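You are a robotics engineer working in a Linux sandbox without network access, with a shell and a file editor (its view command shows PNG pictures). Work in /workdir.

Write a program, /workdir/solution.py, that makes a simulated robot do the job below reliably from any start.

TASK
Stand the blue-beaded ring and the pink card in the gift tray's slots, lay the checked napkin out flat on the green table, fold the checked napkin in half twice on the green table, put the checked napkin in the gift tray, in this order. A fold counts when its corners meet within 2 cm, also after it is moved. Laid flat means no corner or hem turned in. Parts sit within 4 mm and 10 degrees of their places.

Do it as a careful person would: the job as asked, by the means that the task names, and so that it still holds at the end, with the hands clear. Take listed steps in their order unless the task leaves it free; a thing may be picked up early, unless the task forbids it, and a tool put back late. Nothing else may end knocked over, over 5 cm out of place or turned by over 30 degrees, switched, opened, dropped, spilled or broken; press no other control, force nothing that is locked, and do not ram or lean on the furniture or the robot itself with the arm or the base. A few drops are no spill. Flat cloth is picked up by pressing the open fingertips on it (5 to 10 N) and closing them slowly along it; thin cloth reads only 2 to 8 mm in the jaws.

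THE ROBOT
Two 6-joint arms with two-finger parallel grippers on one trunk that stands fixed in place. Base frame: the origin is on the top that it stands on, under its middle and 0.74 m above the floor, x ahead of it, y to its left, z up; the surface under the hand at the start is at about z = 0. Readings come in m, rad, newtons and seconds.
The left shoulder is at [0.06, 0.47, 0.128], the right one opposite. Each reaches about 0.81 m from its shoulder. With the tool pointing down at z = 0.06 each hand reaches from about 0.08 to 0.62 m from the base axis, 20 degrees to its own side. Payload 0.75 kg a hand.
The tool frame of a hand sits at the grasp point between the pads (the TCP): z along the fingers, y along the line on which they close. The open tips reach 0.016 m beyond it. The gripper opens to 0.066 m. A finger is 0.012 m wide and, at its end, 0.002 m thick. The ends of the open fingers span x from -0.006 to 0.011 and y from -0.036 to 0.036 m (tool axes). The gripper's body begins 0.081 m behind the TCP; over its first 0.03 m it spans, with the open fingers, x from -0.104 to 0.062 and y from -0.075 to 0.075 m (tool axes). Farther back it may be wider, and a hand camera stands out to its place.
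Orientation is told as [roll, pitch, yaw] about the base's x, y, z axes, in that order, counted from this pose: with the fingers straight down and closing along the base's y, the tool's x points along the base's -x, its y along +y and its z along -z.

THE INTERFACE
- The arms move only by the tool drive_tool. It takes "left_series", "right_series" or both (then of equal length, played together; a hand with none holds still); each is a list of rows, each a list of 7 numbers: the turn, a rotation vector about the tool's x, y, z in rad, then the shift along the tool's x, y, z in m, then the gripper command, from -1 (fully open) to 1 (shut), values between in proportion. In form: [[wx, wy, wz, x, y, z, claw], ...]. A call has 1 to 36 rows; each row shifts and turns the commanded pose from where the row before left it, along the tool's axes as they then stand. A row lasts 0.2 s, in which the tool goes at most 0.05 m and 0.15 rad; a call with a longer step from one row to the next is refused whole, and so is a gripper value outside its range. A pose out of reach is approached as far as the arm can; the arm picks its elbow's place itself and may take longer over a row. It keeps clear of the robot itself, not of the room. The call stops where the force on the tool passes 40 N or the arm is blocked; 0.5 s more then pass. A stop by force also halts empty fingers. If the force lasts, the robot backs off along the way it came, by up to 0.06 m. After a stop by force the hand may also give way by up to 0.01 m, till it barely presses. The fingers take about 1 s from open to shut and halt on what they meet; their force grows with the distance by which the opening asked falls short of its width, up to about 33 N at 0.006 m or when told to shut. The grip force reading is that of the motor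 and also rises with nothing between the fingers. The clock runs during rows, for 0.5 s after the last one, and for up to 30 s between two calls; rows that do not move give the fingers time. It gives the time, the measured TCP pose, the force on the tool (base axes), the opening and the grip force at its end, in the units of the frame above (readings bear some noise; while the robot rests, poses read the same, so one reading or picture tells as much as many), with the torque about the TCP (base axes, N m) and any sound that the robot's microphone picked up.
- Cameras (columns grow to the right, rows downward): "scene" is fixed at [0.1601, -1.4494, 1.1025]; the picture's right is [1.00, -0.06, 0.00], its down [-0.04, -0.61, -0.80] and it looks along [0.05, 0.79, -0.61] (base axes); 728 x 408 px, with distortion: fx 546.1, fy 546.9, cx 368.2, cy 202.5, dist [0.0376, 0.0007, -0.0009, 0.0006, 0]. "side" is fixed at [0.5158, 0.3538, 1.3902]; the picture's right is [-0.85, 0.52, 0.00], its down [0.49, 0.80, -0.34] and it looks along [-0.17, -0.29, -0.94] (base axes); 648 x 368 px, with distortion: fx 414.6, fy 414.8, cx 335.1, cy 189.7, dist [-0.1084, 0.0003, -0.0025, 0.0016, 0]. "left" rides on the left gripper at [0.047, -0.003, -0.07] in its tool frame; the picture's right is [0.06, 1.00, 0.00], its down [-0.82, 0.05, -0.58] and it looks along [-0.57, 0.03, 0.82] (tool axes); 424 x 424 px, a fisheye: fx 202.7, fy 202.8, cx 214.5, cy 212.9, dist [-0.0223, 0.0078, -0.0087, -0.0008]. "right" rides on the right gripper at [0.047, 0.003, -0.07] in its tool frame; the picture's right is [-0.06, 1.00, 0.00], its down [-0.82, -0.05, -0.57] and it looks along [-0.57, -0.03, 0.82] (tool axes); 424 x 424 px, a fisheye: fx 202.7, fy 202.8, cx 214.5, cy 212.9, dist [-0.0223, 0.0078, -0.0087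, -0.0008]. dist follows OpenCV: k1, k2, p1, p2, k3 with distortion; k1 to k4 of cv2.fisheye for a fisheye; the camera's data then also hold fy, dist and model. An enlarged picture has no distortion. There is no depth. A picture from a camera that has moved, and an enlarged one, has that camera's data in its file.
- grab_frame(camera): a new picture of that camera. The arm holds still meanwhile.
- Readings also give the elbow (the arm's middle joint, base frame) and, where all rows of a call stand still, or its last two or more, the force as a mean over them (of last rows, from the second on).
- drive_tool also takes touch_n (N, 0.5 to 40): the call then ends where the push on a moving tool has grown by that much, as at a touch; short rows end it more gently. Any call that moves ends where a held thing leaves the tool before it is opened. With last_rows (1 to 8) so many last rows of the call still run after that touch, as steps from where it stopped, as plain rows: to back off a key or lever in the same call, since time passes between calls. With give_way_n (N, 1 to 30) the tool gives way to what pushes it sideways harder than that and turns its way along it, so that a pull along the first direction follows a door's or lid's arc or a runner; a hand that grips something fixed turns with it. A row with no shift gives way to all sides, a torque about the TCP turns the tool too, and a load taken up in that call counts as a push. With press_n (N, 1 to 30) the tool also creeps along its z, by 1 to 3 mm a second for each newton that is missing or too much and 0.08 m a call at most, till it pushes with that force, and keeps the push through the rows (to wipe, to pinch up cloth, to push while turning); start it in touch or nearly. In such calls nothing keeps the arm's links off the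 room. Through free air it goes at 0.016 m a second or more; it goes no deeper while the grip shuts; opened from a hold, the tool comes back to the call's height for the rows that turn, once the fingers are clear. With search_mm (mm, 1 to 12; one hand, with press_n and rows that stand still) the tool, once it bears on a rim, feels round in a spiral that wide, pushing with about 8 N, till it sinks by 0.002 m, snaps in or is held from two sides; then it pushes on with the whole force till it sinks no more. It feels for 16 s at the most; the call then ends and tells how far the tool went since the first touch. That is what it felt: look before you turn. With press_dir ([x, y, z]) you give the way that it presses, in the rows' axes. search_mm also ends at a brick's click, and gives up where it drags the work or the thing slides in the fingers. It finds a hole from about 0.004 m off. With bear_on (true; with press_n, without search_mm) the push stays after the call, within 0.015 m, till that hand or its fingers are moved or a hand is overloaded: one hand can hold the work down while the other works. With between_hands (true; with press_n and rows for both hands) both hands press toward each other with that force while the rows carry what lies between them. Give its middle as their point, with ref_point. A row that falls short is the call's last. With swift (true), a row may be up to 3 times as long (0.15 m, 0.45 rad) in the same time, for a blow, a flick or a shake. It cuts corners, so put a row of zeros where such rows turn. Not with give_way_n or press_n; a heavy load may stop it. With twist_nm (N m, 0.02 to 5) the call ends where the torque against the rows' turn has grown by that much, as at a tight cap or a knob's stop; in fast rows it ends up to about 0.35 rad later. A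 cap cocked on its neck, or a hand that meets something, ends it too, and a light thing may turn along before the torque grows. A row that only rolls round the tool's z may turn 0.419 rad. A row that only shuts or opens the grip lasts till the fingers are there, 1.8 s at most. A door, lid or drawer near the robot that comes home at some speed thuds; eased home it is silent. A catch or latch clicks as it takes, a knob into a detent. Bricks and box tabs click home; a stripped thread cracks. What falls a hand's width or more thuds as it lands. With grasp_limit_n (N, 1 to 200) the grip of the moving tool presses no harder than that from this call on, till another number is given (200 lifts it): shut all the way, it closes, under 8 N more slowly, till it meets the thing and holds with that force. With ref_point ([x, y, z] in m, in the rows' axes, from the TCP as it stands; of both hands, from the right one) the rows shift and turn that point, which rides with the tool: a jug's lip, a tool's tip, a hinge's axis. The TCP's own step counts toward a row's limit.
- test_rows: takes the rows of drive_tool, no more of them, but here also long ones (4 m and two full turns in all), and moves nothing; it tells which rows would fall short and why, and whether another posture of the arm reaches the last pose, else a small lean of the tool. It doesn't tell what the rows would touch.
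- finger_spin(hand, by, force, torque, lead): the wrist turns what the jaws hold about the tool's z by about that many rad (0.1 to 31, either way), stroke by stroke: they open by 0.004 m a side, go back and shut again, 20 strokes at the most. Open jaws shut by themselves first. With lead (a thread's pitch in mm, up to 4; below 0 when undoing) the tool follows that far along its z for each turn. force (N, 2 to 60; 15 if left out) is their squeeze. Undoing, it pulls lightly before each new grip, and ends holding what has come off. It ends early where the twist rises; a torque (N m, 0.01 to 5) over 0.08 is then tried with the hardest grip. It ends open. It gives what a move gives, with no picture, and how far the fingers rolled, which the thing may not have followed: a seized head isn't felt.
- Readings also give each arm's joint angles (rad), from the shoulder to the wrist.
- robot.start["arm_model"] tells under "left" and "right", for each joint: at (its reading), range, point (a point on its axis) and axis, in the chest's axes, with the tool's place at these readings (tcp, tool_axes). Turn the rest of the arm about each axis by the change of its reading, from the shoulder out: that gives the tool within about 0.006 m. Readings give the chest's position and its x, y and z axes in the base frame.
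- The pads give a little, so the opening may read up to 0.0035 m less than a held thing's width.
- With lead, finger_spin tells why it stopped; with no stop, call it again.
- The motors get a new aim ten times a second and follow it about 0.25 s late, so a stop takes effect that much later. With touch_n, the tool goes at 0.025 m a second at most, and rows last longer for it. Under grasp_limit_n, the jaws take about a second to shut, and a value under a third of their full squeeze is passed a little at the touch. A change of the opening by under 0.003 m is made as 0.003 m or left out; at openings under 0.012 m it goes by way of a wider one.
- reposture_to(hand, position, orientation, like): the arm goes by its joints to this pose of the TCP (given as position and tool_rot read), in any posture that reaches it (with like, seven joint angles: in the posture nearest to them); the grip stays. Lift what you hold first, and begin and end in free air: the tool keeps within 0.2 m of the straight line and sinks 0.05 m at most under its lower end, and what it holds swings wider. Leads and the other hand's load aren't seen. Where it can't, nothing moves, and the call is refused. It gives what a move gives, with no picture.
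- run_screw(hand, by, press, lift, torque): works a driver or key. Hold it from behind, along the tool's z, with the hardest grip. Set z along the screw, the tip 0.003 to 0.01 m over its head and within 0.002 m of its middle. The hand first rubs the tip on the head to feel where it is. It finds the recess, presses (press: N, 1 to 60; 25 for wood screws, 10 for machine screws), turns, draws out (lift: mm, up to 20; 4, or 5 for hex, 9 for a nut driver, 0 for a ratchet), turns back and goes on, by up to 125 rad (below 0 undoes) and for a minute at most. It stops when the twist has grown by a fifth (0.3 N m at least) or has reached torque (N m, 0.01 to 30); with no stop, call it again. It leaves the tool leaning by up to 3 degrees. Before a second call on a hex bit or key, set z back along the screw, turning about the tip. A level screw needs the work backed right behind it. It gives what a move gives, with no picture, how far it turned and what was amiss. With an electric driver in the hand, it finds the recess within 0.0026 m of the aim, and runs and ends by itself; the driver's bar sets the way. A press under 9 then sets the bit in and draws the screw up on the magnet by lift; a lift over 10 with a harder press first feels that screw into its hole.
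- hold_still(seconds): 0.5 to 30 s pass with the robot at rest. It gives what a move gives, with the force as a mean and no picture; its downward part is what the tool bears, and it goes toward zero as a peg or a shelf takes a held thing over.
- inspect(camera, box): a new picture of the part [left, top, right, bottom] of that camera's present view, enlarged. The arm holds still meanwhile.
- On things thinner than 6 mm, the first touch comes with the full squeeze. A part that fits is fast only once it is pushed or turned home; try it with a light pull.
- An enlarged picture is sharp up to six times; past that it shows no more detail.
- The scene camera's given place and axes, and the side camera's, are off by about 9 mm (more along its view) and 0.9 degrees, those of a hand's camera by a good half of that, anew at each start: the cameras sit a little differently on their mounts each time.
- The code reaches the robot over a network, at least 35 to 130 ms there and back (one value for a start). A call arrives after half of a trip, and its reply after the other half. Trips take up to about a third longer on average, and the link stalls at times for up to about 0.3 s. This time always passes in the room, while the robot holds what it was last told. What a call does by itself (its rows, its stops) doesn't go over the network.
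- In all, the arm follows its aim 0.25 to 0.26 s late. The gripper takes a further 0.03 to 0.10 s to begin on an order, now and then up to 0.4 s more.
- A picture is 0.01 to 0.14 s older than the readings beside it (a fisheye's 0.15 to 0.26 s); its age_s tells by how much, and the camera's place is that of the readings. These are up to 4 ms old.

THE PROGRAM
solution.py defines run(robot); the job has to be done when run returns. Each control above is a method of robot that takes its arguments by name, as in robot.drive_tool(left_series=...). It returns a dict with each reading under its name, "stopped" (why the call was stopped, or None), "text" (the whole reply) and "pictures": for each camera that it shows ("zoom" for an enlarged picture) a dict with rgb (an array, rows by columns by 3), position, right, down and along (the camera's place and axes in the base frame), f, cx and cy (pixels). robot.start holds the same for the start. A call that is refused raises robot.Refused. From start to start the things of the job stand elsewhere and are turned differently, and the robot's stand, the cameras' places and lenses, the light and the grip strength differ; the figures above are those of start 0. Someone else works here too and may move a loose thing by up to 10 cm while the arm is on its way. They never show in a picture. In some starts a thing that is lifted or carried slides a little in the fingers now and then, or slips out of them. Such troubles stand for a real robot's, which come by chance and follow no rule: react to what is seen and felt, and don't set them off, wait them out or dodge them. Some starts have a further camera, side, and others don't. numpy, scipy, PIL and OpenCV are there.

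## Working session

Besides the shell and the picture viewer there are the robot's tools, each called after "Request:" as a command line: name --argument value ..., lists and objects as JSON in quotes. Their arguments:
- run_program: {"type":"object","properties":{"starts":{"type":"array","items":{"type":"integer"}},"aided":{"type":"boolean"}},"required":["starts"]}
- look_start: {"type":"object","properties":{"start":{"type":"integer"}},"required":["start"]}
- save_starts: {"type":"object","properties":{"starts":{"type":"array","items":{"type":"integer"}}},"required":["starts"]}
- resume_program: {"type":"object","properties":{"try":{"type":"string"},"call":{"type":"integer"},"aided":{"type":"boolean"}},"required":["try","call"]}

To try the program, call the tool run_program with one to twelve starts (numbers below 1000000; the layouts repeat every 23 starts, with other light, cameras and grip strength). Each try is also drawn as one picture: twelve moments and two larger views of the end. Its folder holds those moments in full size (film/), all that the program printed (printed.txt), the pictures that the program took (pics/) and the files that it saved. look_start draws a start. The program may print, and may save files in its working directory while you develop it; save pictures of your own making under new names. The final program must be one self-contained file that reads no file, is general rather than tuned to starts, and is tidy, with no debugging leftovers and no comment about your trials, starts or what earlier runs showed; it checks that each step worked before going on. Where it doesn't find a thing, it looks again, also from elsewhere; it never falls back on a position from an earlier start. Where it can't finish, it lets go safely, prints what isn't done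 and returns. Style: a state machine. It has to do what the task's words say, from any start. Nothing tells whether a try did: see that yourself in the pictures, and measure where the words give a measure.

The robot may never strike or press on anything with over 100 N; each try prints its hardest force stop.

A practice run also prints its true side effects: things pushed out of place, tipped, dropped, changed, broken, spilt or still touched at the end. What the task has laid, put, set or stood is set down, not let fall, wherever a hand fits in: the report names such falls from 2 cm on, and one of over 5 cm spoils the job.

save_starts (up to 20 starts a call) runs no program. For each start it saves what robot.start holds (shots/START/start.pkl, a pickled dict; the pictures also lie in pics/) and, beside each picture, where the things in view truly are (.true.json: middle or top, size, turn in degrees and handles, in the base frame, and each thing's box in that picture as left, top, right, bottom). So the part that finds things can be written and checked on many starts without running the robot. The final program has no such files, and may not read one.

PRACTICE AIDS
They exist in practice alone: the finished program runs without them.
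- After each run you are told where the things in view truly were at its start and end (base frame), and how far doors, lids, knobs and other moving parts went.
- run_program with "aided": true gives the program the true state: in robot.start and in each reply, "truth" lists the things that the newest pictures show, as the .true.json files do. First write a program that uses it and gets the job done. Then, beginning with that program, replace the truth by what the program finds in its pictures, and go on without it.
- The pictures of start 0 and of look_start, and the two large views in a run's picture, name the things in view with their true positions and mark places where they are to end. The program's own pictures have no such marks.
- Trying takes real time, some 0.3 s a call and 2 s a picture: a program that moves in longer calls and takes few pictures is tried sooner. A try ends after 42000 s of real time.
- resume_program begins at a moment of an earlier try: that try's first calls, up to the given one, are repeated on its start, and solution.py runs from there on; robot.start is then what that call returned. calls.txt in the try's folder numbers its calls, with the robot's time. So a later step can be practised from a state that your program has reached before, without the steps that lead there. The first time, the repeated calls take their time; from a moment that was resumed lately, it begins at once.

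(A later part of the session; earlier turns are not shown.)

```bash
cd /workdir && cat src/g_cloth.py
```

```text
from f_map import *

# ---------------------------------------------------------------------------- handling the napkin

HOVER = 0.08
TOUCH = 0.005               # height of fingertips that just touch the cloth
DEEP_BITE = 0.048           # the jaws' opening for a pinch through all layers
BENCH = np.array([0.34, 0.0, 0.0])                      # where both hands work with ease
WORK = Box(np.array([0.38, 0.01, 0.0]), 0.0, (0.52, 0.42), 1.0)     # what the napkin sweeps over
TWO_LAYERS = 0.0017         # shut jaws read more than this when they hold two layers
SCOOP = 0.95                # lean of the fingers when one of them slips under a hem
CLASP = 0.05                # the jaws' opening for that
V = {}  # dev

# For the flat, the halved and the quartered napkin: the ranges of its long and its short sides, how far its outline
# may stray from them, and how far it may stay from their corners.
OUTLINES = [([(0.33, 0.36), (0.33, 0.36)], 0.007, 0.008),
            ([(0.33, 0.354), (0.16, 0.18)], 0.0055, 0.014),
            ([(0.16, 0.184), (0.155, 0.184)], 0.005, 0.015)]


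def overview(body, centre):
    """Look at the table round a point, with each hand that gets near enough."""
    postures, lookers = {arm: arm.parked for arm in body.arms}, []
    for arm in body.arms:
        poses, costs = [], []
        for out, aside, z in itertools.product((0, 0.05, 0.1, 0.17, 0.25, 0.35), (0.14, 0.2), (0.3, 0.34)):
            near = at_height(centre, z) + arm.side * aside * Y
            tip = near + out * unit(at_height(arm.shoulder - near, 0))
            aim = at_height(centre, 0) + arm.side * 0.05 * Y - tip
            poses.append(Pose(tip, attitude(bearing(tip - arm.shoulder), np.arctan2(norm(aim[:2]), z), bearing(aim))))
            costs.append(2 * norm(aim[:2]))
        for choice in body.ranked(arm, poses, costs):
            if body.clearance({**postures, arm: choice.q}) > 0.02:
                postures[arm] = choice.q
                lookers.append(arm)
                break
    body.travel(postures, widths=dict.fromkeys(body.arms, OPEN))
    return [body.look(arm) for arm in lookers]


def see_napkin(body, near):
    """The napkin from above. It is looked for round a point first, and then all over the table."""
    for place in (near, BENCH, BENCH + 0.33 * Y, BENCH - 0.33 * Y, BENCH - 0.25 * X):
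        try:
            top = TopView(overview(body, place), body.room)
        except Unseen:
            continue
        return top if norm(top.middle - place) < 0.12 else TopView(overview(body, top.middle), body.room)
    raise Trouble("the napkin is nowhere to be seen")


def level_choices(body, arm, tip, yaws, costs):
    """Poses at a point that have both fingertips level, easiest first."""
    out = tip - arm.shoulder
    ways = [(Pose(tip, attitude(yaw, lean)), cost) for yaw, cost in zip(yaws, costs)
            for lean in np.arange(-0.75, 0.76, 0.15) if lean * np.cos(yaw - bearing(out)) > -0.2 or norm(out[:2]) < 0.45]
    return body.ranked(arm, *zip(*ways), skip=["bed"])


def pinch_choices(body, arm, grip, askew=(0, 0.25, -0.25)):
    turns, width = np.tile(askew, 2), arm.width
    arm.width = DEEP_BITE
    choices = level_choices(body, arm, at_height(grip.p, TOUCH),
                            grip.across + np.repeat([0.5, -0.5], len(askew)) * np.pi + turns, 1.5 * np.abs(turns))
    arm.width = width
    return choices


def compatible(body, choices):
    """A choice for each of one or two hands, such that the arms keep apart; with their cost, easiest first."""
    balls = {arm: [arm.balls(choice.q) for choice in choices[arm]] for arm in choices}
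    sets = []
    for picks in itertools.product(*(zip(choices[arm], balls[arm]) for arm in choices)):
        chosen, hulls = zip(*picks)
        gap = gap_between(*hulls) - 0.012 if len(hulls) > 1 else 1.0
        if gap > 0:
            sets.append((sum(choice.cost for choice in chosen) + np.exp(-gap / 0.02), dict(zip(choices, chosen))))
    return sorted(sets, key=lambda option: option[0])


def hovering(arm, pose, height=HOVER):
    above = shifted(pose, height * Z)
    return above if arm.solve(above) is not None else arm.upright(above.p, yaw_of(pose.R))


def holds_cloth(arm):
    return arm.cargo is None and arm.width < 0.001 and arm.gap > 0.0007


def approach(body, poses, bite):
    """Take the hands to above these poses, any other hand out of the way."""
    postures = {arm: arm.solve(hovering(arm, poses[arm])) if arm in poses else arm.parked for arm in body.arms}
    body.travel(postures, widths=dict.fromkeys(poses, bite))


def press(body, poses, force):
    """Lower the open fingertips onto the cloth at these poses."""
    body.move({arm: shifted(pose, 0.01 * Z) for arm, pose in poses.items()}, step=0.025, rest=1, skip=["bed"])
    body.move(poses, step=0.008, rest=1, free=False, skip=["bed"])
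    body.bear_down(list(poses), force)
    LOG('press', poses)


def lift(body, arms, by=0.018):
    """Raise the shut jaws a little, and make sure that they hold the cloth."""
    for arm in arms:
        arm.push = np.zeros(3)
    body.move({arm: hovering(arm, arm.aim, by) for arm in arms}, step=0.004, free=False, skip=["bed", "arms"])
    LOG('lifted', arms)
    if not all(map(holds_cloth, arms)):
        raise Trouble("a pinch came up empty")


def pinch(body, poses, bite=BITE, ways=None):
    """Pinch the cloth up at these poses; with ways, only the finger that lies toward its hand's way moves."""
    starts = {arm: shifted(pose, bite / 2 * ways[arm]) for arm, pose in poses.items()} if ways else poses
    approach(body, starts, bite)
    press(body, starts, 4)
    if ways:
        work_jaws(body, ways, 0.0)
    else:
        body.grip(dict.fromkeys(poses, 0.0), pace=0.006)
    LOG('shut', poses)
    lift(body, list(poses))


def work_jaws(body, ways, width):
    """Open or shut the jaws, slowly; of each hand only the finger that lies toward its way moves."""
    count = max(1, int(max(abs(width - arm.width) for arm in ways) / 0.007))
    widths = {arm: np.linspace(arm.width, width, count + 1)[1:] for arm in ways}
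    paths = {arm: [shifted(arm.aim, way * (w - arm.width) / 2) for w in widths[arm]] for arm, way in ways.items()}
    plans = body.plan(paths, {arm: arm.goal for arm in ways}, skip=["bed"])
    body.play({arm: list(zip(plans[arm], widths[arm])) for arm in ways}, free=False)


def withdraw(body, arms, width=None):
    """Raise the hands off the cloth: straight up, or else back along their fingers or toward their shoulders."""
    for arm in arms:
        arm.push = np.zeros(3)
    for clear in (hovering, lambda arm, pose: backed(pose, HOVER),
                  lambda arm, pose: shifted(pose, HOVER * Z + 0.04 * unit(arm.shoulder - pose.p)),
                  lambda arm, pose: arm.upright(pose.p + HOVER * Z, yaw_of(pose.R), 0.4)):
        try:
            return body.follow({arm: [shifted(arm.aim, 0.015 * Z), clear(arm, shifted(arm.aim, 0.005 * Z))] for arm in arms},
                               step=0.025, skip=["bed"], widths=width and dict.fromkeys(arms, width))
        except NoWay:
            continue
    raise NoWay("the hands can't be raised")


def release(body, arms):
    body.grip(dict.fromkeys(arms, DEEP_BITE), pace=0.008)
    withdraw(body, arms)


def lean_of(pose):
    """The lean that attitude() takes to give a pose with level fingertips."""
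    return np.arctan2(pose.R[:, 2] @ heading(yaw_of(pose.R)), -pose.R[2, 2])


def slide(body, grips, goal, turn, height=TOUCH, widen=0.0):
    """Press the open fingertips on the cloth, and slide it along the table till their middle is at a goal.

    On the way the hands turn round their middle, and move apart by a share of their distance."""
    middle = np.mean([grip.p for grip in grips.values()], axis=0)

    def tip(arm, t):
        return at_height(middle + t * (goal - middle) + (1 + t * widen) * rot(t * turn * Z) @ (grips[arm].p - middle), height)

    for _, firsts in compatible(body, {arm: pinch_choices(body, arm, grip)[:12] for arm, grip in grips.items()})[:16]:
        yaws = {arm: yaw_of(first.pose.R) for arm, first in firsts.items()}
        for _, lasts in compatible(body, {arm: level_choices(body, arm, tip(arm, 1), [yaws[arm] + turn], [0.0]) for arm in grips})[:2]:
            paths = {arm: [Pose(tip(arm, t), attitude(yaws[arm] + t * turn, (1 - t) * lean_of(firsts[arm].pose) + t * lean_of(last.pose)))
                           for t in np.linspace(0, 1, 7)] for arm, last in lasts.items()}
            try:
                body.plan(paths, {arm: first.q for arm, first in firsts.items()}, skip=["arms"] * (len(grips) == 1))
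            except NoWay:
                continue
            starts = {arm: path[0] for arm, path in paths.items()}
            approach(body, starts, DEEP_BITE if len(grips) > 1 else OPEN)
            press(body, starts, 4)
            body.follow({arm: [shifted(pose, (arm.aim.p[2] - height) * Z) for pose in path[1:]] for arm, path in paths.items()},
                        step=0.012, free=False)
            LOG('slid')
            return withdraw(body, list(grips))
    raise NoWay("the hands can't slide the napkin there")


def lower_cloth(body, arms):
    """Bring hands that hold the cloth down to the table: straight down, or else toward the bench."""
    for other in set(body.arms) - set(arms):
        body.travel({other: other.parked})
    offset = at_height(BENCH - np.mean([arm.pose.p for arm in arms], axis=0), 0)
    for share in (0.0, 0.5, 1.0):
        try:
            return body.move({arm: arm.upright(at_height(arm.pose.p + share * offset, 0.015), yaw_of(arm.pose.R), 0.3)
                              for arm in arms}, step=0.025, free=False, skip=["bed"])
        except NoWay:
            continue


def carried(ways, least=0.0, spacing=0.08):
    """Upright poses along equally long lists of points and yaws, one list for each arm."""
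    paths = {arm: [] for arm in ways}
    for k in range(len(next(iter(ways.values()))) - 1):
        count = int(max(norm(way[k + 1][0] - way[k][0]) for way in ways.values()) / spacing) + 1
        for arm, way in ways.items():
            (a, u), (b, v) = way[k:k + 2]
            paths[arm] += [arm.upright(a + (b - a) * t, u + (v - u) * t, least) for t in np.arange(1, count + 1) / count]
    return paths


def staleness(point, used):
    """How near a point is to places where pinches led nowhere."""
    return sum(np.exp(-(norm((point - other)[:2]) / 0.035) ** 2) for other in used)


def trail_lines(body, arm):
    """Where the far corner of a trailed napkin may come to lie, and the way it is trailed; best first."""
    x, y, angle = np.array(list(itertools.product(np.arange(0.2, 0.56, 0.03), np.arange(-0.12, 0.13, 0.03),
                                                  np.arange(0, 2 * np.pi, 0.15)))).T
    tails, alongs = np.c_[x, y, 0 * x], np.c_[np.cos(angle), np.sin(angle), 0 * x]
    covered = (tails[:, None] + np.array([0, 0.13, 0.13, 0.28, 0.28, 0.45])[:, None] * alongs[:, None]
               + np.array([0, 0.11, -0.11, 0.07, -0.07, 0])[:, None] * np.cross(Z, alongs)[:, None])
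    cost = (20 * np.maximum(0.035 - body.room.distance(covered).min(1), 0)
            + 8 * np.maximum(norm((covered[:, -1] - arm.shoulder)[:, :2]) - 0.58, 0)
            + 8 * np.maximum(norm((tails - arm.shoulder)[:, :2]) - 0.55, 0)
            + 8 * np.maximum(0.15 - covered[..., 0].min(1), 0) + 4 * norm(tails + 0.08 * alongs - [0.31, 0, 0]))
    return [(tails[i], alongs[i]) for i in np.argsort(cost)[:3]]


def plan_trail(body, top, used):
    """A pinch, and a path that lifts the napkin by it and trails it out across the table."""
    lines = {arm: trail_lines(body, arm) for arm in body.arms}
    for corner in sorted(top.corners(), key=lambda corner: 0.15 * staleness(corner.p - 0.04 * corner.outward, used)
                         - norm(corner.p - top.middle) - 0.1 * corner.true):
        grips = (Grip(corner.p - bite * corner.outward, bearing(corner.outward) + turn)
                 for bite in np.arange(0.03, 0.09, 0.004) for turn in (np.pi / 2, 0))
        grip = next(filter(top.has_room, grips), None)
        for arm in sorted(body.arms, key=lambda arm: norm(corner.p - arm.shoulder) - 0.2 * arm.side) if grip else ():
            for choice, (tail, along) in itertools.product(pinch_choices(body, arm, grip)[:6], lines[arm]):
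                yaw = yaw_of(choice.pose.R)
                last = yaw + wrap(bearing(along) - bearing(corner.outward))
                over = at_height((grip.p + top.middle) / 2, 0.2)
                way = [(at_height(grip.p, 0.03), yaw), (over, yaw), (at_height(top.middle, 0.47), (3 * yaw + last) / 4),
                       (at_height(tail - 0.03 * along, 0.49), last), (at_height(tail + 0.03 * along, 0.4), last),
                       (at_height(tail + 0.4 * along, 0.03), last), (at_height(tail + 0.43 * along, TOUCH + 0.003), last)]
                path = carried({arm: way})
                try:
                    body.plan(path, {arm: choice.q}, 0.08, skip=["arms", "bed"])
                    return {arm: choice.pose}, path
                except NoWay:
                    continue
    raise Trouble("no corner of the napkin is within reach")


class Lay:
    """Lifts the napkin by two points and lays it down behind the hands, which come down by a run toward the point edge.

    So much cloth as hang is below them, and is dragged from its first touch on. In a neat lay they end with
    their fingertips level."""

    def __init__(self, body, choices, middle, turn, edge, hang, run, neat=True):
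        self.body, self.edge, self.ahead, self.neat = body, edge, unit(run), neat
        self.poses = {arm: choice.pose for arm, choice in choices.items()}
        left, right = (self.poses[arm].p for arm in body.arms)
        self.span, angle, start = norm(left - right), bearing(left - right), (left + right) / 2
        self.yaws = {arm: yaw_of(pose.R) - angle for arm, pose in self.poses.items()}
        self.square, high = angle + turn, 1.25 * hang + 0.025
        aloft = at_height(edge - 0.5 * run, high)
        self.up = [(start + 0.02 * Z, angle), (at_height((start + middle) / 2, 0.5 * hang), angle),
                   (at_height((middle + aloft) / 2, high - 0.05), angle + turn / 2), (aloft, self.square)]
        self.down = self.up[-1:] + [(at_height(edge - share * run, z), self.square) for share, z in (
            (0.88, high), (0.96, high - 0.01), (0.99, high - 0.025), (1.0, hang + 0.035), (0.985, hang + 0.029),
            (0.95, hang + 0.023), (0.89, hang + 0.013), (0.65, 0.9 * hang), (0.42, 0.68 * hang), (0.2, 0.025 + 0.27 * hang))]
        plans = body.plan(self.abreast(self.up, self.span), {arm: choice.q for arm, choice in choices.items()}, 0.033)
        self.descent(self.span, {arm: plan[-1] for arm, plan in plans.items()})

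    def abreast(self, stops, span):
        """Paths of both hands, a span apart, through a list of their middle and the bearing from right to left."""
        return carried({arm: [(middle + arm.side * span / 2 * heading(angle), self.yaws[arm] + angle)
                              for middle, angle in stops] for arm in self.body.arms}, np.interp(span, (0.16, 0.28), (0.55, 0.0)))

    def descent(self, span, starts):
        """Joint angles that lay the cloth down, and leave room for a stroke ahead."""
        body = self.body
        if not self.neat:
            return body.plan(self.abreast(self.down + [(self.edge + 0.018 * Z, self.square)], span), starts, 0.028)
        ends = {arm: level_choices(body, arm, self.edge + (TOUCH + 0.001) * Z + arm.side * span / 2 * heading(self.square),
                                   [self.yaws[arm] + self.square], [0.0]) for arm in body.arms}
        for _, choices in compatible(body, ends)[:4]:
            paths = self.abreast(self.down, span)
            for arm, choice in choices.items():
                paths[arm] += [shifted(choice.pose, z * Z + by * self.ahead) for by, z in ((-0.015, 0.022), (0.004, 0.01), (0, 0))]
            try:
                plans = body.plan(paths, starts, 0.028)
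                body.plan({arm: [shifted(path[-1], 0.04 * self.ahead)] for arm, path in paths.items()},
                          {arm: plan[-1] for arm, plan in plans.items()})
                return plans
            except NoWay:
                continue
        raise NoWay("the hands can't lay the napkin down there")

    def apart(self):
        return norm(self.body.left.pose.p - self.body.right.pose.p)

    def draw_taut(self, slack):
        """Part the hands by so much, or till the cloth holds them back; returns the span to keep."""
        for span in np.arange(self.span + 0.014, self.span + slack, 0.014):
            self.body.follow(self.abreast(self.up[-1:] * 2, span), step=0.004, free=False)
            if span - self.apart() > 0.008:
                return self.apart()
        return self.span + slack

    def run(self, slack=0.002):
        body = self.body
        body.follow(self.abreast(self.up, self.span), step=0.033, rest=1)
        taut = self.draw_taut(slack)
        LOG('taut', self.span, taut, self)
        for span in (taut, (taut + self.span) / 2, self.span):
            try:
                body.run(self.descent(span, {arm: arm.goal for arm in body.arms}), rest=1, free=False)
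                LOG('laid')
                return
            except NoWay:
                continue
        raise NoWay("the hands can't lay the napkin down there")


def first_lay(options):
    """The cheapest of several lays, given by cost and arguments, that the arms can carry out; or None."""
    for _, arguments in sorted(options, key=lambda option: option[0])[:14]:
        try:
            return Lay(*arguments)
        except NoWay:
            continue
    return None


def plan_spread(body, hem, middle, flip):
    """A lay by a hem, with either hand at either of its ends; or None. With flip, the napkin's other face comes up."""
    options, neat = [], hem.lengthwise and norm(hem.grips[0].p - hem.grips[1].p) > 0.24 and not flip
    grips = [grip._replace(p=grip.p + hem.lengthwise * BITE / 2 * heading(grip.across)) for grip in hem.grips]
    for ends in (grips, grips[::-1]):
        turn = wrap(np.pi / 2 - bearing(ends[0].p - ends[1].p))
        ahead = (1 if flip else -1) * np.sign(X @ rot(turn * Z) @ hem.inward) * X
        if abs(turn) < 2.1:
            pairs = compatible(body, {arm: pinch_choices(body, arm, grip, [0] if neat else (0, 0.25, -0.25))[:14]
                                      for arm, grip in zip(body.arms, ends)})
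            way = (0.35 * X + 0.145 * ahead, 0.28 + 0.02 * ahead[0], 0.41 * ahead, neat)
            options += [(cost + 0.3 * abs(turn) - ahead[0], (body, choices, middle, turn, *way)) for cost, choices in pairs[:7]]
    return first_lay(options)


def outward(poses):
    """For each of two hands, the way along its jaws that leads from the other one."""
    middle = np.mean([pose.p for pose in poses.values()], axis=0)
    return {arm: pose.R[:, 1] * np.sign(pose.R[:, 1] @ (pose.p - middle)) for arm, pose in poses.items()}


def spread(body, lay, hem):
    """Lift the napkin by a hem, draw it taut and lay it out.

    After a neat lay, the outer fingers smooth the pinched corners out as the jaws open."""
    pinch(body, lay.poses, BITE, hem.lengthwise and outward(lay.poses))
    lay.run(max(SIDE + 0.008 - hem.length, 0.004) if hem.lengthwise and lay.span > 0.24 else 1.1 * SIDE - lay.span)
    if not lay.neat:
        return release(body, body.arms)
    body.bear_down(body.arms, 4)
    work_jaws(body, outward({arm: arm.aim for arm in body.arms}), BITE)
    LOG('cloth', 'opened')
    body.move({arm: shifted(arm.aim, 0.02 * lay.ahead) for arm in body.arms}, step=0.008, free=False)
    withdraw(body, body.arms)


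def fold_grips(corners, along, inset):
    """Grips at the middles of those two sides of the napkin that run about along a direction."""
    k = np.argmax(np.abs(unit(np.roll(corners, -1, 0) - corners)[:2] @ along))
    a, b, c, d = np.roll(corners, -k, 0)
    first, second = (a + b) / 2, (c + d) / 2
    inward = unit(second - first)
    return [Grip(first + inset * inward, bearing(b - a)), Grip(second - inset * inward, bearing(c - d))]


def lay_fold(body, lay, stroke):
    """Lift the pinched napkin so that it hangs in halves, and lay it down so.

    The rear fingers stay put as the jaws open, and then stroke the fold over."""
    lay.run()
    body.settle({arm: shifted(arm.aim, 0.003 * Z) for arm in body.arms}, 0.0015, 1)
    work_jaws(body, dict.fromkeys(body.arms, -X), 0.03)
    LOG('cloth', 'opened')
    body.move({arm: shifted(arm.aim, -stroke * X) for arm in body.arms}, step=0.008, free=False)
    LOG('stroked')
    withdraw(body, body.arms)


def fold_first(body, corners):
    """Fold the flat napkin by the middles of two sides; its open edge comes to face away from the robot."""
    options, grips = [], fold_grips(corners + 0.002 * X, X, 0.013)
    for ends in (grips, grips[::-1]):
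        turn = wrap(np.pi / 2 - bearing(ends[0].p - ends[1].p), np.pi)
        pairs = compatible(body, {arm: pinch_choices(body, arm, grip, [0])[:14] for arm, grip in zip(body.arms, ends)})
        options += [(cost + 5 * x, (body, choices, corners.mean(0), turn, x * X, 0.146, -0.27 * X))
                    for cost, choices in pairs[:3] for x in (0.24, 0.27)]
    lay = first_lay(options)
    if lay is None:
        raise NoWay("the napkin can't be folded where it lies")
    pinch(body, lay.poses, DEEP_BITE)
    lay_fold(body, lay, 0.03)


def rolled(way, roll, skew, sense):
    """Tool axes whose jaws close in the upright plane of a way; the fingers lean along it by roll, to its right by skew."""
    return rot(-roll * np.cross(Z, way)) @ rot(-skew * way) @ attitude(bearing(way) + sense * np.pi / 2)


def page_path(corner, goal, spine, skew, sense, last):
    """Poses of a hand that sweeps one finger under a hem from the spine's end, clasps the hem near its open
    corner, and turns that over onto a goal."""
    way, inward, length, width = unit(goal - corner), unit(spine - corner), norm(goal - corner), norm(spine - corner)
    deep, high = CLASP / 2 * np.array([np.cos(SCOOP), np.sin(SCOOP)]) + [0.018, 0.007]
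    stops = [(deep - 0.03, width + 0.012, high + 0.04, SCOOP), (deep - 0.02, width + 0.012, high, SCOOP),
             (deep, width + 0.005, high, SCOOP), (deep, 0.052, high, SCOOP), (deep - 0.005, 0.052, high, SCOOP)]
    stops += [(along, 0.063, z, roll) for along, z, roll in (
        (0.045, 0.055, 0.5), (0.095, 0.095, 0.1), (length / 2, 0.155, 0.0), (length - 0.105, 0.095, 0.0),
        (length - 0.055, 0.045, last / 2), (length - 0.021, 0.02, last))]
    return [Pose(at_height(corner + along * way + inset * inward, z), rolled(way, roll, skew, sense))
            for along, inset, z, roll in stops]


def plan_page(body, corner, goal, spine):
    """The left hand's poses that turn a corner over onto a goal, and the right hand's pose that lifts the spine."""
    left, right, way, out = body.left, body.right, unit(goal - corner), unit(spine - corner)
    pinches = pinch_choices(body, right, Grip(spine + 0.07 * way - 0.036 * out, bearing(out)), [0])
    for last, skew, sense in itertools.product((-0.4, -0.2, 0.0, 0.2), (0.0, -0.2, -0.4, -0.6), (1, -1)):
        path = page_path(corner, goal, spine, skew, sense, last)
        try:
            entry = body.ranked(left, path[2:3])
            for _, choices in compatible(body, {left: entry, right: pinches})[:1]:
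                for poses in (path[1::-1], path[3:] + [shifted(path[-1], 0.06 * Z)]):
                    body.plan({left: poses}, {left: entry[0].q}, skip=["arms"])
                LOG('page', last, skew, sense)
                return path, choices[right].pose
        except NoWay:
            continue
    raise NoWay("the napkin can't be folded where it lies")


def clasp_hem(body, path, pose, out):
    """The right hand lifts the spine, and the left one sweeps a finger under the hem and clasps both its layers."""
    left, right = body.arms
    pinch(body, {right: pose}, 0.054, {right: out})
    body.move({right: shifted(right.aim, 0.012 * Z + 0.008 * out)}, step=0.006, free=False)
    body.travel({left: left.solve(path[0])}, widths={left: CLASP})
    body.follow({left: path[1:3]}, step=0.012, rest=1)
    LOG('cloth', 'arched')
    body.move({left: path[3]}, step=0.01, rest=1, free=False)
    LOG('cloth', 'entered')
    body.play({left: [(left.solve(blend(*path[3:5], t), left.goal), (1 - t) * CLASP) for t in np.linspace(0, 1, 7)[1:]] + [
        (left.solve(path[4], left.goal), 0.0)] * 2}, free=False)
    LOG('cloth', 'clasped')
    body.move({right: shifted(pose, 0.008 * Z + 0.008 * out)}, step=0.01, free=False)
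    work_jaws(body, {right: out}, 0.04)
    withdraw(body, [right])
    if left.gap < TWO_LAYERS:
        raise Trouble("the clasp of the hem missed a layer")


def fold_second(body, corners, facing):
    """Turn one end of the halved napkin, whose open edge faces a way, over onto the other one."""
    left, right, way = body.left, body.right, np.cross(facing, Z)
    corner, goal, spine = (corners[np.argmax(corners @ toward)] for toward in (facing - way, facing + way, -facing - way))
    path, pose = plan_page(body, corner, goal, spine)
    clasp_hem(body, path, pose, unit(spine - corner))
    body.travel({right: right.parked})
    body.follow({left: path[5:]}, step=0.015, free=False)
    LOG('cloth', 'turned')
    body.grip({left: OPEN}, pace=0.01)
    withdraw(body, [left])


def folds_of(quad):
    """How often the napkin is folded in half, to judge by its outline; None if that fits no neat fold."""
    pairs = sorted((quad.sides[::2], quad.sides[1::2]), key=lambda pair: -pair.sum())
    for folds, (ranges, strays, cuts) in enumerate(OUTLINES):
        if quad.strays < strays and quad.cuts.max() < cuts and all(
                low < pair.min() and pair.max() < high for pair, (low, high) in zip(pairs, ranges)):
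            return folds
    return None


def has_ear(quad):
    """Whether the napkin lies open but for a tucked corner."""
    return folds_of(quad._replace(cuts=quad.cuts / 5)) == 0 and folds_of(quad) is None


def lies_in(top, bed):
    """Whether the folded napkin lies within the tray's bed, no larger than it was."""
    size = cv2.minAreaRect(top.outline[:, :2].astype(np.float32))[1]
    return box_distance(bed._replace(top=1.0), top.outline).max() < -0.002 and 0.11 < min(size) and max(size) < 0.19


def stow(body, fold, out, bed):
    """Take the folded napkin by the middle of its last fold, which faces out, and draw it over the tray's rim.

    One finger keeps all layers pinned while the other one pushes the fold up against it, and later lets it down."""
    arm, forward = body.right, heading(bed.yaw - np.pi / 2)
    inset, bite = 0.04, 0.054
    for choice in pinch_choices(body, arm, Grip(fold + (bite / 2 - inset) * out, bearing(out)), [0])[:6]:
        yaw = yaw_of(choice.pose.R)
        last, held = yaw + wrap(bearing(forward) - bearing(out)), fold - inset * out
        rest = Pose(at_height(bed.centre + (0.085 - inset) * forward, 0.018), attitude(last))
        way = [(at_height(held, 0.03), yaw), (at_height(held + 0.04 * out, 0.06), yaw)] + [
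            (at_height(bed.centre + along * forward, z), last) for along, z in ((-0.08, 0.06), (-0.02, 0.05))]
        path = {arm: carried({arm: way})[arm] + [shifted(rest, 0.008 * Z), rest]}
        try:
            body.plan(path, {arm: choice.q}, 0.08, skip=["arms", "bed"])
        except NoWay:
            continue
        tilt = rot(0.08 * np.cross(Z, out))
        start = {arm: Pose(choice.pose.p + 0.003 * Z, tilt @ choice.pose.R)}
        approach(body, start, bite)
        press(body, start, 6)
        work_jaws(body, {arm: out}, 0.0)
        LOG('shut', start)
        LOG('cloth', 'taken')
        lift(body, [arm])
        body.follow(path, step=0.02, free=False, skip=["bed"])
        LOG('cloth', 'drawn')
        body.bear_down([arm], 3)
        work_jaws(body, {arm: forward}, bite)
        return withdraw(body, [arm])
    raise NoWay("the folded napkin can't be brought to the tray from there")
```

```bash
cd /workdir && cat src/e_body.py src/f_map.py
```

```text
from d_calib import *

# ---------------------------------------------------------------------------- motion

ROW_SHIFT, ROW_TURN, ROWS = 0.038, 0.125, 36    # longest row that is planned, and rows in a call
CEILING = 0.075                                 # hands that travel keep above this
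ARM_BASE = np.array([0.1, 0.08])                # radius and height of the room that an arm's base takes
NEAR_MISS = re.compile(r"\(row (\d+):[^)]*short by 0\.0(0[0-3]\d*)? m and 0\.0([0-6]\d*)? rad")     # a row that is passed over

Box = namedtuple("Box", "centre yaw size top")
Choice = namedtuple("Choice", "cost pose q")


def box_distance(box, points):
    local = (points - at_height(box.centre, 0)) @ rot(box.yaw * Z)
    return outside(np.abs(local) - [box.size[0] / 2, box.size[1] / 2, box.top])


class Room:
    """What the arms have to keep clear of. Walls may rise from the table's far and left edges."""

    def __init__(self, shoulders):
        self.shoulders = shoulders
        self.table = np.array([0.0, 0.72, 0.57, 0.07, 0.6])
        self.frames, self.homes = {}, {}    # of the loose things: where they are, and where they were first grasped
        self.boxes = {"mast": Box(-0.02 * X, 0.0, (0.09, 0.045), 1.0),
                      "mast's foot": Box(np.zeros(3), 0.0, (0.1, 0.1), 0.1)}

    def distance(self, points, skip=()):
        """How far points are from the walls and the things on the table."""
        gaps = [self.table[1 + k] - 0.005 - points @ heading(self.table[0] + k * np.pi / 2) for k in (0, 1)]
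        gaps += [drum_distance(shoulder, ARM_BASE, points) for shoulder in self.shoulders]
        return np.min(gaps + [box_distance(box, points) for name, box in self.boxes.items() if name not in skip], axis=0)

    def on_table(self, points):
        """How far points are inside the table's edges."""
        return np.min([self.table[1 + k] - points @ heading(self.table[0] + k * np.pi / 2) for k in range(4)], axis=0)

    def clearance(self, balls, floor=0.0, skip=()):
        """Least gap of an arm's balls to the room; its fingers may touch the table, but no raised floor."""
        centres, radii = balls
        above = (centres[:, 2] - radii - floor)[:None if floor else Arm.SOLID]
        return min((self.distance(centres, skip) - radii).min(), above.min())


def gap_between(balls, others):
    return (norm(balls[0][:, None] - others[0]) - balls[1][:, None] - others[1]).min()


class Body:
    """Moves both arms by poses that the hands truly are to have, and takes pictures."""

    def __init__(self, robot):
        self.robot = robot
        self.left, self.right = self.arms = [Arm(robot.start, name) for name in ("left", "right")]
        self.room = Room([arm.shoulder for arm in self.arms])
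        self.greens = {}

    def other(self, arm):
        return self.right if arm is self.left else self.left

    def note(self, reply):
        for arm in self.arms:
            arm.read(reply)
        return reply

    def synchronise(self, arm):
        """Make the arm's commanded pose known, by sending it to where it is."""
        p, R = arm.reading
        turn = Rotation.from_matrix(R @ DOWN).as_euler("xyz")
        arm.take_reading_as_command()
        self.note(self.robot.reposture_to(hand=arm.name, position=(p - R @ TIP).tolist(),
                                          orientation=turn.tolist(), like=np.insert(arm.q, 2, 0.0).tolist()))

    def clearance(self, postures, floor=0.0, skip=()):
        """Least gap of the arms at these joint angles to the room and to the other arm."""
        balls = {arm: arm.balls(postures.get(arm, arm.goal)) for arm in self.arms}
        gaps = [self.room.clearance(balls[arm], floor, skip) for arm in postures]
        return min(gaps if "arms" in skip else gaps + [gap_between(*balls.values()) - 0.01])

    def ranked(self, arm, poses, costs=None, skip=()):
        """Those poses that the arm has reach and room for, with their cost and joint angles, easiest first."""
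        choices = []
        for pose, cost in zip(poses, np.zeros(len(poses)) if costs is None else costs):
            q = arm.solve(pose)
            room = -1 if q is None else self.room.clearance(arm.balls(q), skip=skip)
            if room > 0.003:
                cost += (np.exp(-room / 0.015) + np.exp(-arm.margin(q) / 0.15) + 0.5 * (1 + pose.R[2, 2])
                         + 0.05 * norm(q - arm.goal) + 0.03 * q[5] ** 2)
                choices.append(Choice(cost, pose, q))
        return sorted(choices, key=lambda choice: choice.cost)

    def play(self, tracks, free=True, **options):
        """Run tracks, each a list of joint angles and openings; a short one waits at its end."""
        series, marks, length = {arm: [] for arm in tracks}, [], max(len(track) for track in tracks.values())
        for i in range(length):
            steps = {arm: (arm.command, *arm.order(*track[min(i, len(track) - 1)])) for arm, track in tracks.items()}
            parts = max(rows_between(old, new, 0.047, 0.145) for old, new, _ in steps.values())
            marks += [i] * parts
            for arm, (old, new, claw) in steps.items():
                poses = [blend(old, new, k / parts) for k in range(parts + 1)]
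                series[arm] += [drive_row(a, b, claw) for a, b in zip(poses, poses[1:])]
        for first in range(0, len(marks), ROWS):
            reply = self.note(self.robot.drive_tool(
                **{arm.name + "_series": rows[first:first + ROWS] for arm, rows in series.items()}, **options))
            if reply["stopped"] or "approached as far as" in reply["text"]:
                for arm in tracks:
                    arm.berth += 0.005 * ("the robot's body" in reply["text"])
                    self.synchronise(arm)
                near_miss = not reply["stopped"] and NEAR_MISS.search(reply["text"])
                if near_miss:
                    done = marks[first + int(near_miss[1]) - 1] + 1
                    rest = {arm: track[done:] or track[-1:] for arm, track in tracks.items()}
                    return self.play(rest, free, **options) if done < length else None
                for arm in tracks:
                    arm.push = np.zeros(3)
                why = reply["stopped"] or "a row fell short"
                raise Lost(why) if "left the tool" in why else Stopped(why)
        for arm in tracks if free else ():
            arm.learn()

    def plan(self, paths, starts, step=ROW_SHIFT, skip=()):
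        """Joint angles, row by row, that take the hands in straight lines through equally long lists of poses."""
        corners = {arm: [arm.pose_at(starts[arm])] + list(path) for arm, path in paths.items()}
        least = min(0.0, self.clearance(starts, skip=skip) - 0.002)
        rows = [starts]
        for k in range(min(map(len, paths.values()))):
            count = max(rows_between(*corner[k:k + 2], step, ROW_TURN) for corner in corners.values())
            for t in np.arange(1, count + 1) / count:
                poses = {arm: blend(*corner[k:k + 2], t) for arm, corner in corners.items()}
                rows.append({arm: arm.solve(pose, rows[-1][arm]) for arm, pose in poses.items()})
                if any(q is None for q in rows[-1].values()) or self.clearance(rows[-1], skip=skip) < least:
                    raise NoWay(f"no way through {[pose.p.round(2).tolist() for pose in poses.values()]}")
        return {arm: [row[arm] for row in rows[1:]] for arm in paths}

    def run(self, plans, widths=None, rest=0, **options):
        self.play({arm: [(q, (widths or {}).get(arm, arm.width)) for q in plan + plan[-1:] * rest]
                   for arm, plan in plans.items()}, **options)

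    def follow(self, paths, step=ROW_SHIFT, skip=(), **options):
        self.run(self.plan(paths, {arm: arm.goal for arm in paths}, step, skip), **options)

    def move(self, poses, **options):
        self.follow({arm: [pose] for arm, pose in poses.items()}, **options)

    def swing(self, stops):
        """Joint angles, row by row, that pass through these postures with each joint at an even pace."""
        rows = []
        for a, b in zip(stops, stops[1:]):
            ways = [[arm.pose_at(q) for q in np.linspace(a[arm], b[arm], 7)] for arm in a]
            pace = max(max(norm(v.p - u.p) / ROW_SHIFT, norm(rotvec(v.R @ u.R.T)) / ROW_TURN)
                       for way in ways for u, v in zip(way, way[1:]))
            count = max(1, int(np.ceil(6 * pace)))
            rows += [{arm: a[arm] + (b[arm] - a[arm]) * (i + 1) / count for arm in a} for i in range(count)]
        return rows

    def detours(self, starts, ends):
        """Lists of postures to pass through, the simplest first."""
        def raised(postures, by, apart):
            found = {arm: arm.solve(arm.upright(pose.p + by * Z + apart * arm.side * Y, yaw_of(pose.R)), q)
                     for arm, q in postures.items() for pose in [arm.pose_at(q)]}
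            return {arm: postures[arm] if q is None else q for arm, q in found.items()}

        yield []
        lifts = [(raised(starts, *way), raised(ends, *way)) for way in ((0.06, 0), (0.06, 0.1), (0.15, 0))]
        for first, last in lifts:
            yield from ([first], [last], [first, last])
            for arm in starts if len(starts) > 1 else ():
                yield [first, {**first, arm: last[arm]}, last]
        aside = {arm: np.r_[arm.parked[:5], (starts[arm][5] + ends[arm][5]) / 2] for arm in starts}
        for (first, _), (_, last) in itertools.product(lifts[1:], repeat=2):
            for arm in starts:
                yield [first, {**first, arm: aside[arm]}, {**last, arm: aside[arm]}, last]
            yield [first, aside, last]
        rng = np.random.default_rng(0)
        for _ in range(60):
            via = {arm: (first[arm] + last[arm]) / 2 + rng.normal(0, 0.35, 6) * [1, 1, 1, 0.5, 1, 1] for arm in starts}
            if all(arm.margin(q) > 0 for arm, q in via.items()):
                yield from ([via], [first, via, last])

    def travel(self, postures, widths=None, rest=1, skip=()):
        """Take the arms to these joint angles by a way that is well clear of everything."""
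        starts = {arm: arm.goal for arm in postures}
        at_start, at_end = (self.clearance(stop, CEILING, skip) - 0.003 for stop in (starts, postures))
        for vias in self.detours(starts, postures):
            rows = self.swing([starts, *vias, postures])
            if all(self.clearance(row, CEILING, skip) > min(0.02, at_start + 0.003 * i,
                                                            at_end + 0.003 * (len(rows) - 1 - i))
                   for i, row in enumerate(rows)):
                return self.run({arm: [row[arm] for row in rows] for arm in postures}, widths, rest)
        raise NoWay("no free way for the arms")

    def alone(self, arm, q):
        """Postures for this arm at q, with the other one out of the way."""
        return {arm: q, self.other(arm): self.other(arm).parked}

    def settle(self, poses, tolerance=0.001, tries=3, skip=()):
        """Move in free air, and correct till the fingertips are within a tolerance."""
        for _ in range(tries):
            poses = {arm: pose for arm, pose in poses.items() if norm(arm.pose.p - pose.p) > tolerance}
            if poses:
                self.move(poses, rest=1, skip=skip)

    def bear_down(self, arms, force):
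        """From just above, lower the fingertips till they sink no more, and press with this force."""
        for arm in arms:
            arm.push = -force * Z
        for _ in range(10):
            heights = {arm: arm.pose.p[2] for arm in arms}
            self.play({arm: [(arm.goal, arm.width)] * 2 for arm in arms}, free=False)
            arms = [arm for arm in arms if heights[arm] - arm.pose.p[2] > 0.0008]
            if not arms:
                return
            for arm in arms:
                sunk = shifted(arm.chain(arm.goal)[0], (arm.pose.p[2] - heights[arm]) * Z)
                arm.goal = arm.invert(sunk, arm.goal)[0]
        raise Trouble("the fingertips found nothing to bear on")

    def grip(self, widths, pace=None, **options):
        """Set the openings; with a pace, by about so much in each row."""
        count = 1 if pace is None else max(1, int(max(abs(w - arm.width) for arm, w in widths.items()) / pace))
        self.play({arm: [(arm.goal + 0.0003 * ((count - 1 - i) % 2), arm.width + (w - arm.width) * (i + 1) / count)
                         for i in range(count)] for arm, w in widths.items()}, free=False, **options)

    def look(self, arm):
        data = self.robot.grab_frame(camera=arm.name)["pictures"][arm.name]
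        return Picture(arm, data, self.greens.get(arm))

    def zoom(self, arm, point, radius):
        """An enlarged picture of a ball around a point."""
        view = View(self.robot.start["pictures"][arm.name], arm.camera_at(arm.q))
        half = view.focal[0] * min(np.arctan2(radius, norm(point - view.p)), 0.64)
        box = np.clip(view.project(point) + [[-half], [half]], 0, 2 * view.centre.min())
        data = self.robot.inspect(camera=arm.name, box=[int(v) for v in box.ravel()])["pictures"]["zoom"]
        return Picture(arm, data, self.greens.get(arm))


# Tips' x, y (toward the arm's own side) and z, the tool's yaw (inward) and lean, and the lean's bearing.
SURVEY = {"left": [(0.38, 0.33, 0.24, 0.3, 0.0, 0.3), (0.33, 0.34, 0.18, -0.9, 0.0, 0.0),
                   (0.36, 0.25, 0.16, 0.9, -0.3, 0.9), (0.30, 0.22, 0.20, 2.3, -0.1, 0.9),
                   (0.24, 0.12, 0.17, 2.6, 0.2, 2.0), (0.33, 0.00, 0.20, 1.5, 0.35, 1.2),
                   (0.42, -0.08, 0.15, 1.3, 0.75, 1.0), (0.27, -0.12, 0.16, 1.0, 0.7, 1.2)],
          "right": [(0.36, 0.16, 0.22, 0.9, 0.3, 0.9), (0.27, 0.14, 0.17, 2.4, 0.0, 0.9),
                    (0.26, 0.36, 0.24, 0.0, -0.2, 0.5), (0.38, 0.30, 0.14, -0.7, 0.0, 0.0),
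                    (0.31, 0.32, 0.17, 0.9, -0.35, 0.6), (0.45, 0.36, 0.19, 0.1, -0.1, 0.3),
                    (0.33, 0.42, 0.20, -1.4, 0.2, -0.8), (0.42, 0.42, 0.13, 2.0, 0.3, 1.5)]}


def survey(body, higher):
    """Pictures of the table from a round of postures, raised by so much."""
    pictures = []
    for stop in zip(*(SURVEY[arm.name] for arm in body.arms)):
        postures = {}
        for arm, (x, y, z, yaw, lean, toward) in zip(body.arms, stop):
            postures[arm] = arm.solve(Pose(np.array([x, arm.side * y, z + higher]),
                                           attitude(-arm.side * yaw, lean, -arm.side * toward)))
        body.travel(postures, widths=dict.fromkeys(body.arms, OPEN))
        pictures += [body.look(arm) for arm in body.arms]
    return pictures
from f_things import *

# ---------------------------------------------------------------------------- the napkin, seen from above

SIDE = 0.34                 # of the napkin
BITE = 0.046                # the jaws' opening for a pinch

Corner = namedtuple("Corner", "index p outward angle true")
Grip = namedtuple("Grip", "p across")       # where to pinch, and the bearing along which the jaws close
# Corners, lengths of the sides, how far the outline strays from the sides, and how far it stays from each corner.
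Quad = namedtuple("Quad", "corners sides strays cuts")
Hem = namedtuple("Hem", "merit grips inward length lengthwise")         # lengthwise grips close along the hem


def checks(image, mask):
    """For each cell a number whose angle is four times that of the checks, and whose size is up to one."""
    def blur(values, width, order=0):
        return ndimage.gaussian_filter(values.astype(np.float32), width, order)

    image = (image - blur(image * mask, 5) / np.maximum(blur(mask, 5), 1e-3)) * mask
    saddle = blur(image, 2, (0, 2)) - blur(image, 2, (2, 0)) + 2j * blur(image, 2, (1, 1))
    return mask * saddle ** 2 / np.maximum(blur(np.abs(saddle) ** 2, 4), 1e-4)


def fit_line(points):
    """A point on the line through these points, and its direction from the first toward the last."""
    direction = np.linalg.svd(points - points.mean(0), full_matrices=False)[2][0]
    return points.mean(0), direction * np.sign(direction @ (points[-1] - points[0]))


def crossing(first, second):
    (a, u), (b, v) = first, second
    return a + u * np.cross(b - a, v)[2] / np.cross(u, v)[2]


class TopView:
    """The napkin as several pictures show it, laid onto a grid at the height of a level."""

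    CELL = 0.002

    def __init__(self, pictures, room, level=0.002, centre=(0.37, 0.02), size=(0.8, 1.25)):
        self.origin = at_height(np.asarray(centre[:2]) - np.asarray(size) / 2, level)
        points = self.points(np.moveaxis(np.indices((np.array(size) / self.CELL).astype(int))[::-1], 0, -1))
        total, cloth, weave = (np.zeros(points.shape[:2], kind) for kind in (float, float, complex))
        bed = box_distance(room.boxes["bed"], points) < 0.005
        self.rgb = np.zeros(points.shape)  # dev
        for picture in pictures:
            view = picture.view()
            pixels = view.project(points)
            blue, red = sample(picture.blue, pixels), sample(picture.red, pixels)
            free = in_sight(picture, points) & (sample(picture.light, pixels) > 0.25)
            weight = np.minimum(ndimage.distance_transform_edt(free) / 10, 1) ** 2
            weight *= (view.p[2] / norm(points - view.p)) ** 4 / norm(points - view.p) ** 2
            share = np.clip((red + 0.5 * blue) / 0.195, 0, 1) * (blue > red)
            share[bed] = ndimage.binary_closing(blue - red > 0.25, np.ones((9, 9)))[bed]
            total += weight
            cloth += weight * share
            weave += weight * checks(blue - red, ndimage.binary_erosion(free & (share > 0.5)))
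            self.rgb += weight[..., None] * np.stack([sample(picture.rgb[..., k], pixels) for k in range(3)], -1)  # dev
        seen = total > 0.02
        total = np.maximum(total, 1e-9)
        self.rgb /= total[..., None]  # dev
        self.share, self.weave = cloth / total, weave / total
        self.bare = ndimage.binary_dilation(seen & (self.share < 0.5), iterations=3) * 1.0
        cloth = ndimage.binary_opening(seen & (room.distance(points, ["bed"]) > 0) & (self.share >= 0.5))
        found = blobs(ndimage.binary_fill_holes(cloth), 500)
        if not found:
            raise Unseen("the napkin is not in view")
        self.mask = max(found, key=lambda blob: np.abs(self.weave[blob]).sum())
        self.depth = (ndimage.distance_transform_edt(self.mask) - 0.5) * self.CELL
        self.cloth = self.points(pixels_of(self.mask))
        self.area, self.middle = len(self.cloth) * self.CELL ** 2, self.cloth.mean(0)
        self.outline = self.trace()

    def points(self, cells):
        return self.origin + self.CELL * np.concatenate([cells[..., ::-1], 0 * cells[..., :1]], -1)

    def cells(self, points):
        return (np.asarray(points) - self.origin)[..., 1::-1] / self.CELL

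    def trace(self):
        """Points round the napkin, a cell apart and counter-clockwise."""
        fine = cv2.resize(ndimage.gaussian_filter(self.mask.astype(np.float32), 0.7), None, fx=3, fy=3) > 0.5
        contour = max(cv2.findContours(fine.astype(np.uint8), cv2.RETR_EXTERNAL, cv2.CHAIN_APPROX_NONE)[0], key=len)
        points = ndimage.gaussian_filter1d(self.points((contour[:, 0] - 1) / 3), 2, axis=0, mode="wrap")
        along = np.r_[0, np.cumsum(norm(np.diff(points, axis=0)))]
        return np.array([np.interp(np.arange(0, along[-1], self.CELL), along, c) for c in points.T]).T

    def at(self, index):
        return self.outline[np.asarray(index) % len(self.outline)]

    def grain(self, point, radius=0.018):
        """Bearing of the checks round a point, up to quarter turns, and how plain it is."""
        weave = self.weave[self.mask][norm(self.cloth - point) < radius]
        return -np.angle(weave.sum()) / 4, abs(weave.sum()) / max(np.abs(weave).sum(), 1e-9)

    def corners(self, span=13):
        """The outline's convex corners; true ones are square, with both sides along the checks."""
        index = np.arange(len(self.outline))
        back, on = (unit(self.at(index + k * span) - self.at(index + k * 2)) for k in (-1, 1))
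        turn = np.arctan2(np.cross(-back, on)[:, 2], (-back * on).sum(1))
        corners = []
        for i in np.flatnonzero((turn > 0.5) & (turn == ndimage.maximum_filter1d(turn, span, mode="wrap"))):
            sides = [fit_line(self.at(i + k * np.arange(3, span + 1))) for k in (-1, 1)]
            p, inward = crossing(*sides), unit(sides[0][1] + sides[1][1])
            p = p if norm(p - self.at(i)) < 0.008 else self.at(i)
            angle = np.arccos(np.clip(sides[0][1] @ sides[1][1], -1, 1))
            grain, plain = self.grain(p + 0.025 * inward)
            askew = abs(wrap(bearing(inward) + np.pi / 4 - grain, np.pi / 2))
            square = np.exp(-((angle - 1.52) / 0.35) ** 2 - (askew / 0.3) ** 2) * min(1, 0.4 + plain)
            pointed = 0.6 * np.clip((1.3 - angle) / 0.3, 0, 1)
            if sample(self.bare, self.cells(self.at(i + np.arange(-span, span + 1)))).min() > 0.5:
                corners.append(Corner(i, p, -inward, angle, max(square, pointed)))
        return corners

    def has_room(self, grip):
        """Whether both open fingertips would stand on the cloth."""
        tips = [grip.p + a * (BITE / 2 + 0.003) * heading(grip.across) + b * 0.006 * heading(grip.across + np.pi / 2)
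                for a in (1, -1) for b in (1, -1)]
        return sample(self.depth, self.cells(tips)).min() > 0.003

    def grip_at(self, indices, lengthwise):
        """The first grip across or along the outline, at one of these places, that has room."""
        sense = np.sign(indices[-1] - indices[0])
        for i in indices:
            along = fit_line(self.at(i + sense * np.arange(-4, 13)))[1]
            inward = sense * np.cross(Z, along)
            grip = Grip(self.at(i) + 0.013 * inward, bearing(along)) if lengthwise else Grip(
                self.at(i) + (BITE / 2 + 0.009) * inward, bearing(inward))
            if self.has_room(grip):
                return grip
        return None

    def straight_run(self, corner, sense, corners):
        """The places of the outline from a corner on, for as long as it runs about straight."""
        run = corner.index + sense * np.arange(int(1.06 * SIDE / self.CELL))
        for end in range(20, len(run)):
            points = self.at(run[:end]) - corner.p
            if np.abs(np.cross(unit(points[-1]), points)[:, 2]).max() > 0.008 + 0.04 * norm(points[-1]):
                break
        last = [(k, other) for other in corners for k in range(max(20, end - 20), min(end + 5, len(run)))
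                if (run[k] - other.index) % len(self.outline) == 0]
        return (run[:last[0][0] + 1], last[0][1].true) if last else (run[:end - 8], 0.0)

    def hems(self):
        """Straight stretches of the outline to spread the napkin by, the likeliest whole hems first."""
        corners, hems = self.corners(), []
        for corner, sense in itertools.product(corners, (1, -1)):
            run, true = self.straight_run(corner, sense, corners)
            a, b = self.at(run[[0, -1]])
            length = norm(b - a)
            if length < 0.12:
                continue
            inward = sense * np.cross(Z, unit(b - a))
            grains = [self.grain(p + 0.014 * inward, 0.015)[0] for p in self.at(run[6:-6:8])]
            along = np.mean(np.abs(wrap(np.array(grains) - bearing(b - a), np.pi / 2)) < 0.3)
            merit = length / SIDE * (0.4 + along) + 0.5 * (corner.true + true) - 0.1 * inward[0]
            for lengthwise, least, reach in ((False, 0.1, 0.016), (True, 0.16, 0.034)):
                grips = [self.grip_at(ends[4:len(run) // 2], lengthwise) for ends in (run, run[::-1])]
                if None not in grips and norm(grips[0].p - grips[1].p) > least:
                    short = sum(max(abs((grip.p - end) @ unit(b - a)) - reach, 0) for grip, end in zip(grips, (a, b)))
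                    hems.append(Hem(merit - 6 * short + 3 * lengthwise * (length - 0.24), grips, inward, length, lengthwise))
        return sorted(hems, key=lambda hem: -hem.merit)

    def quad(self):
        """Straight sides fitted to the outline."""
        corners = np.c_[cv2.boxPoints(cv2.minAreaRect(self.outline[:, :2].astype(np.float32))), [self.origin[2]] * 4]
        for _ in range(3):
            along = unit(np.roll(corners, -1, 0) - corners)
            off = np.abs(np.cross(along, self.outline[:, None] - corners)[..., 2])
            apart = norm(self.outline[:, None] - corners)
            inner = apart.min(1) > 0.012 + 1.4 * apart.min(0).clip(0, 0.03)[apart.argmin(1)]
            points = [self.outline[inner & (off.argmin(1) == k)] for k in range(4)]
            if min(map(len, points)) < 10:
                return Quad(corners, np.zeros(4), 1.0, np.ones(4))
            sides = [fit_line(side) for side in points]
            corners = np.array([crossing(sides[k - 1], sides[k]) for k in range(4)])
        return Quad(corners, norm(np.roll(corners, -1, 0) - corners), off.min(1)[inner].max(),
                    norm(self.outline[:, None] - corners).min(0))

    def across(self, facing):
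        """The middles of the side that about faces a way, and of the side opposite."""
        corners = self.quad().corners
        middles = (corners + np.roll(corners, -1, 0)) / 2
        k = np.argmax(unit(middles - corners.mean(0)) @ facing)
        return middles[k], middles[k - 2]
```

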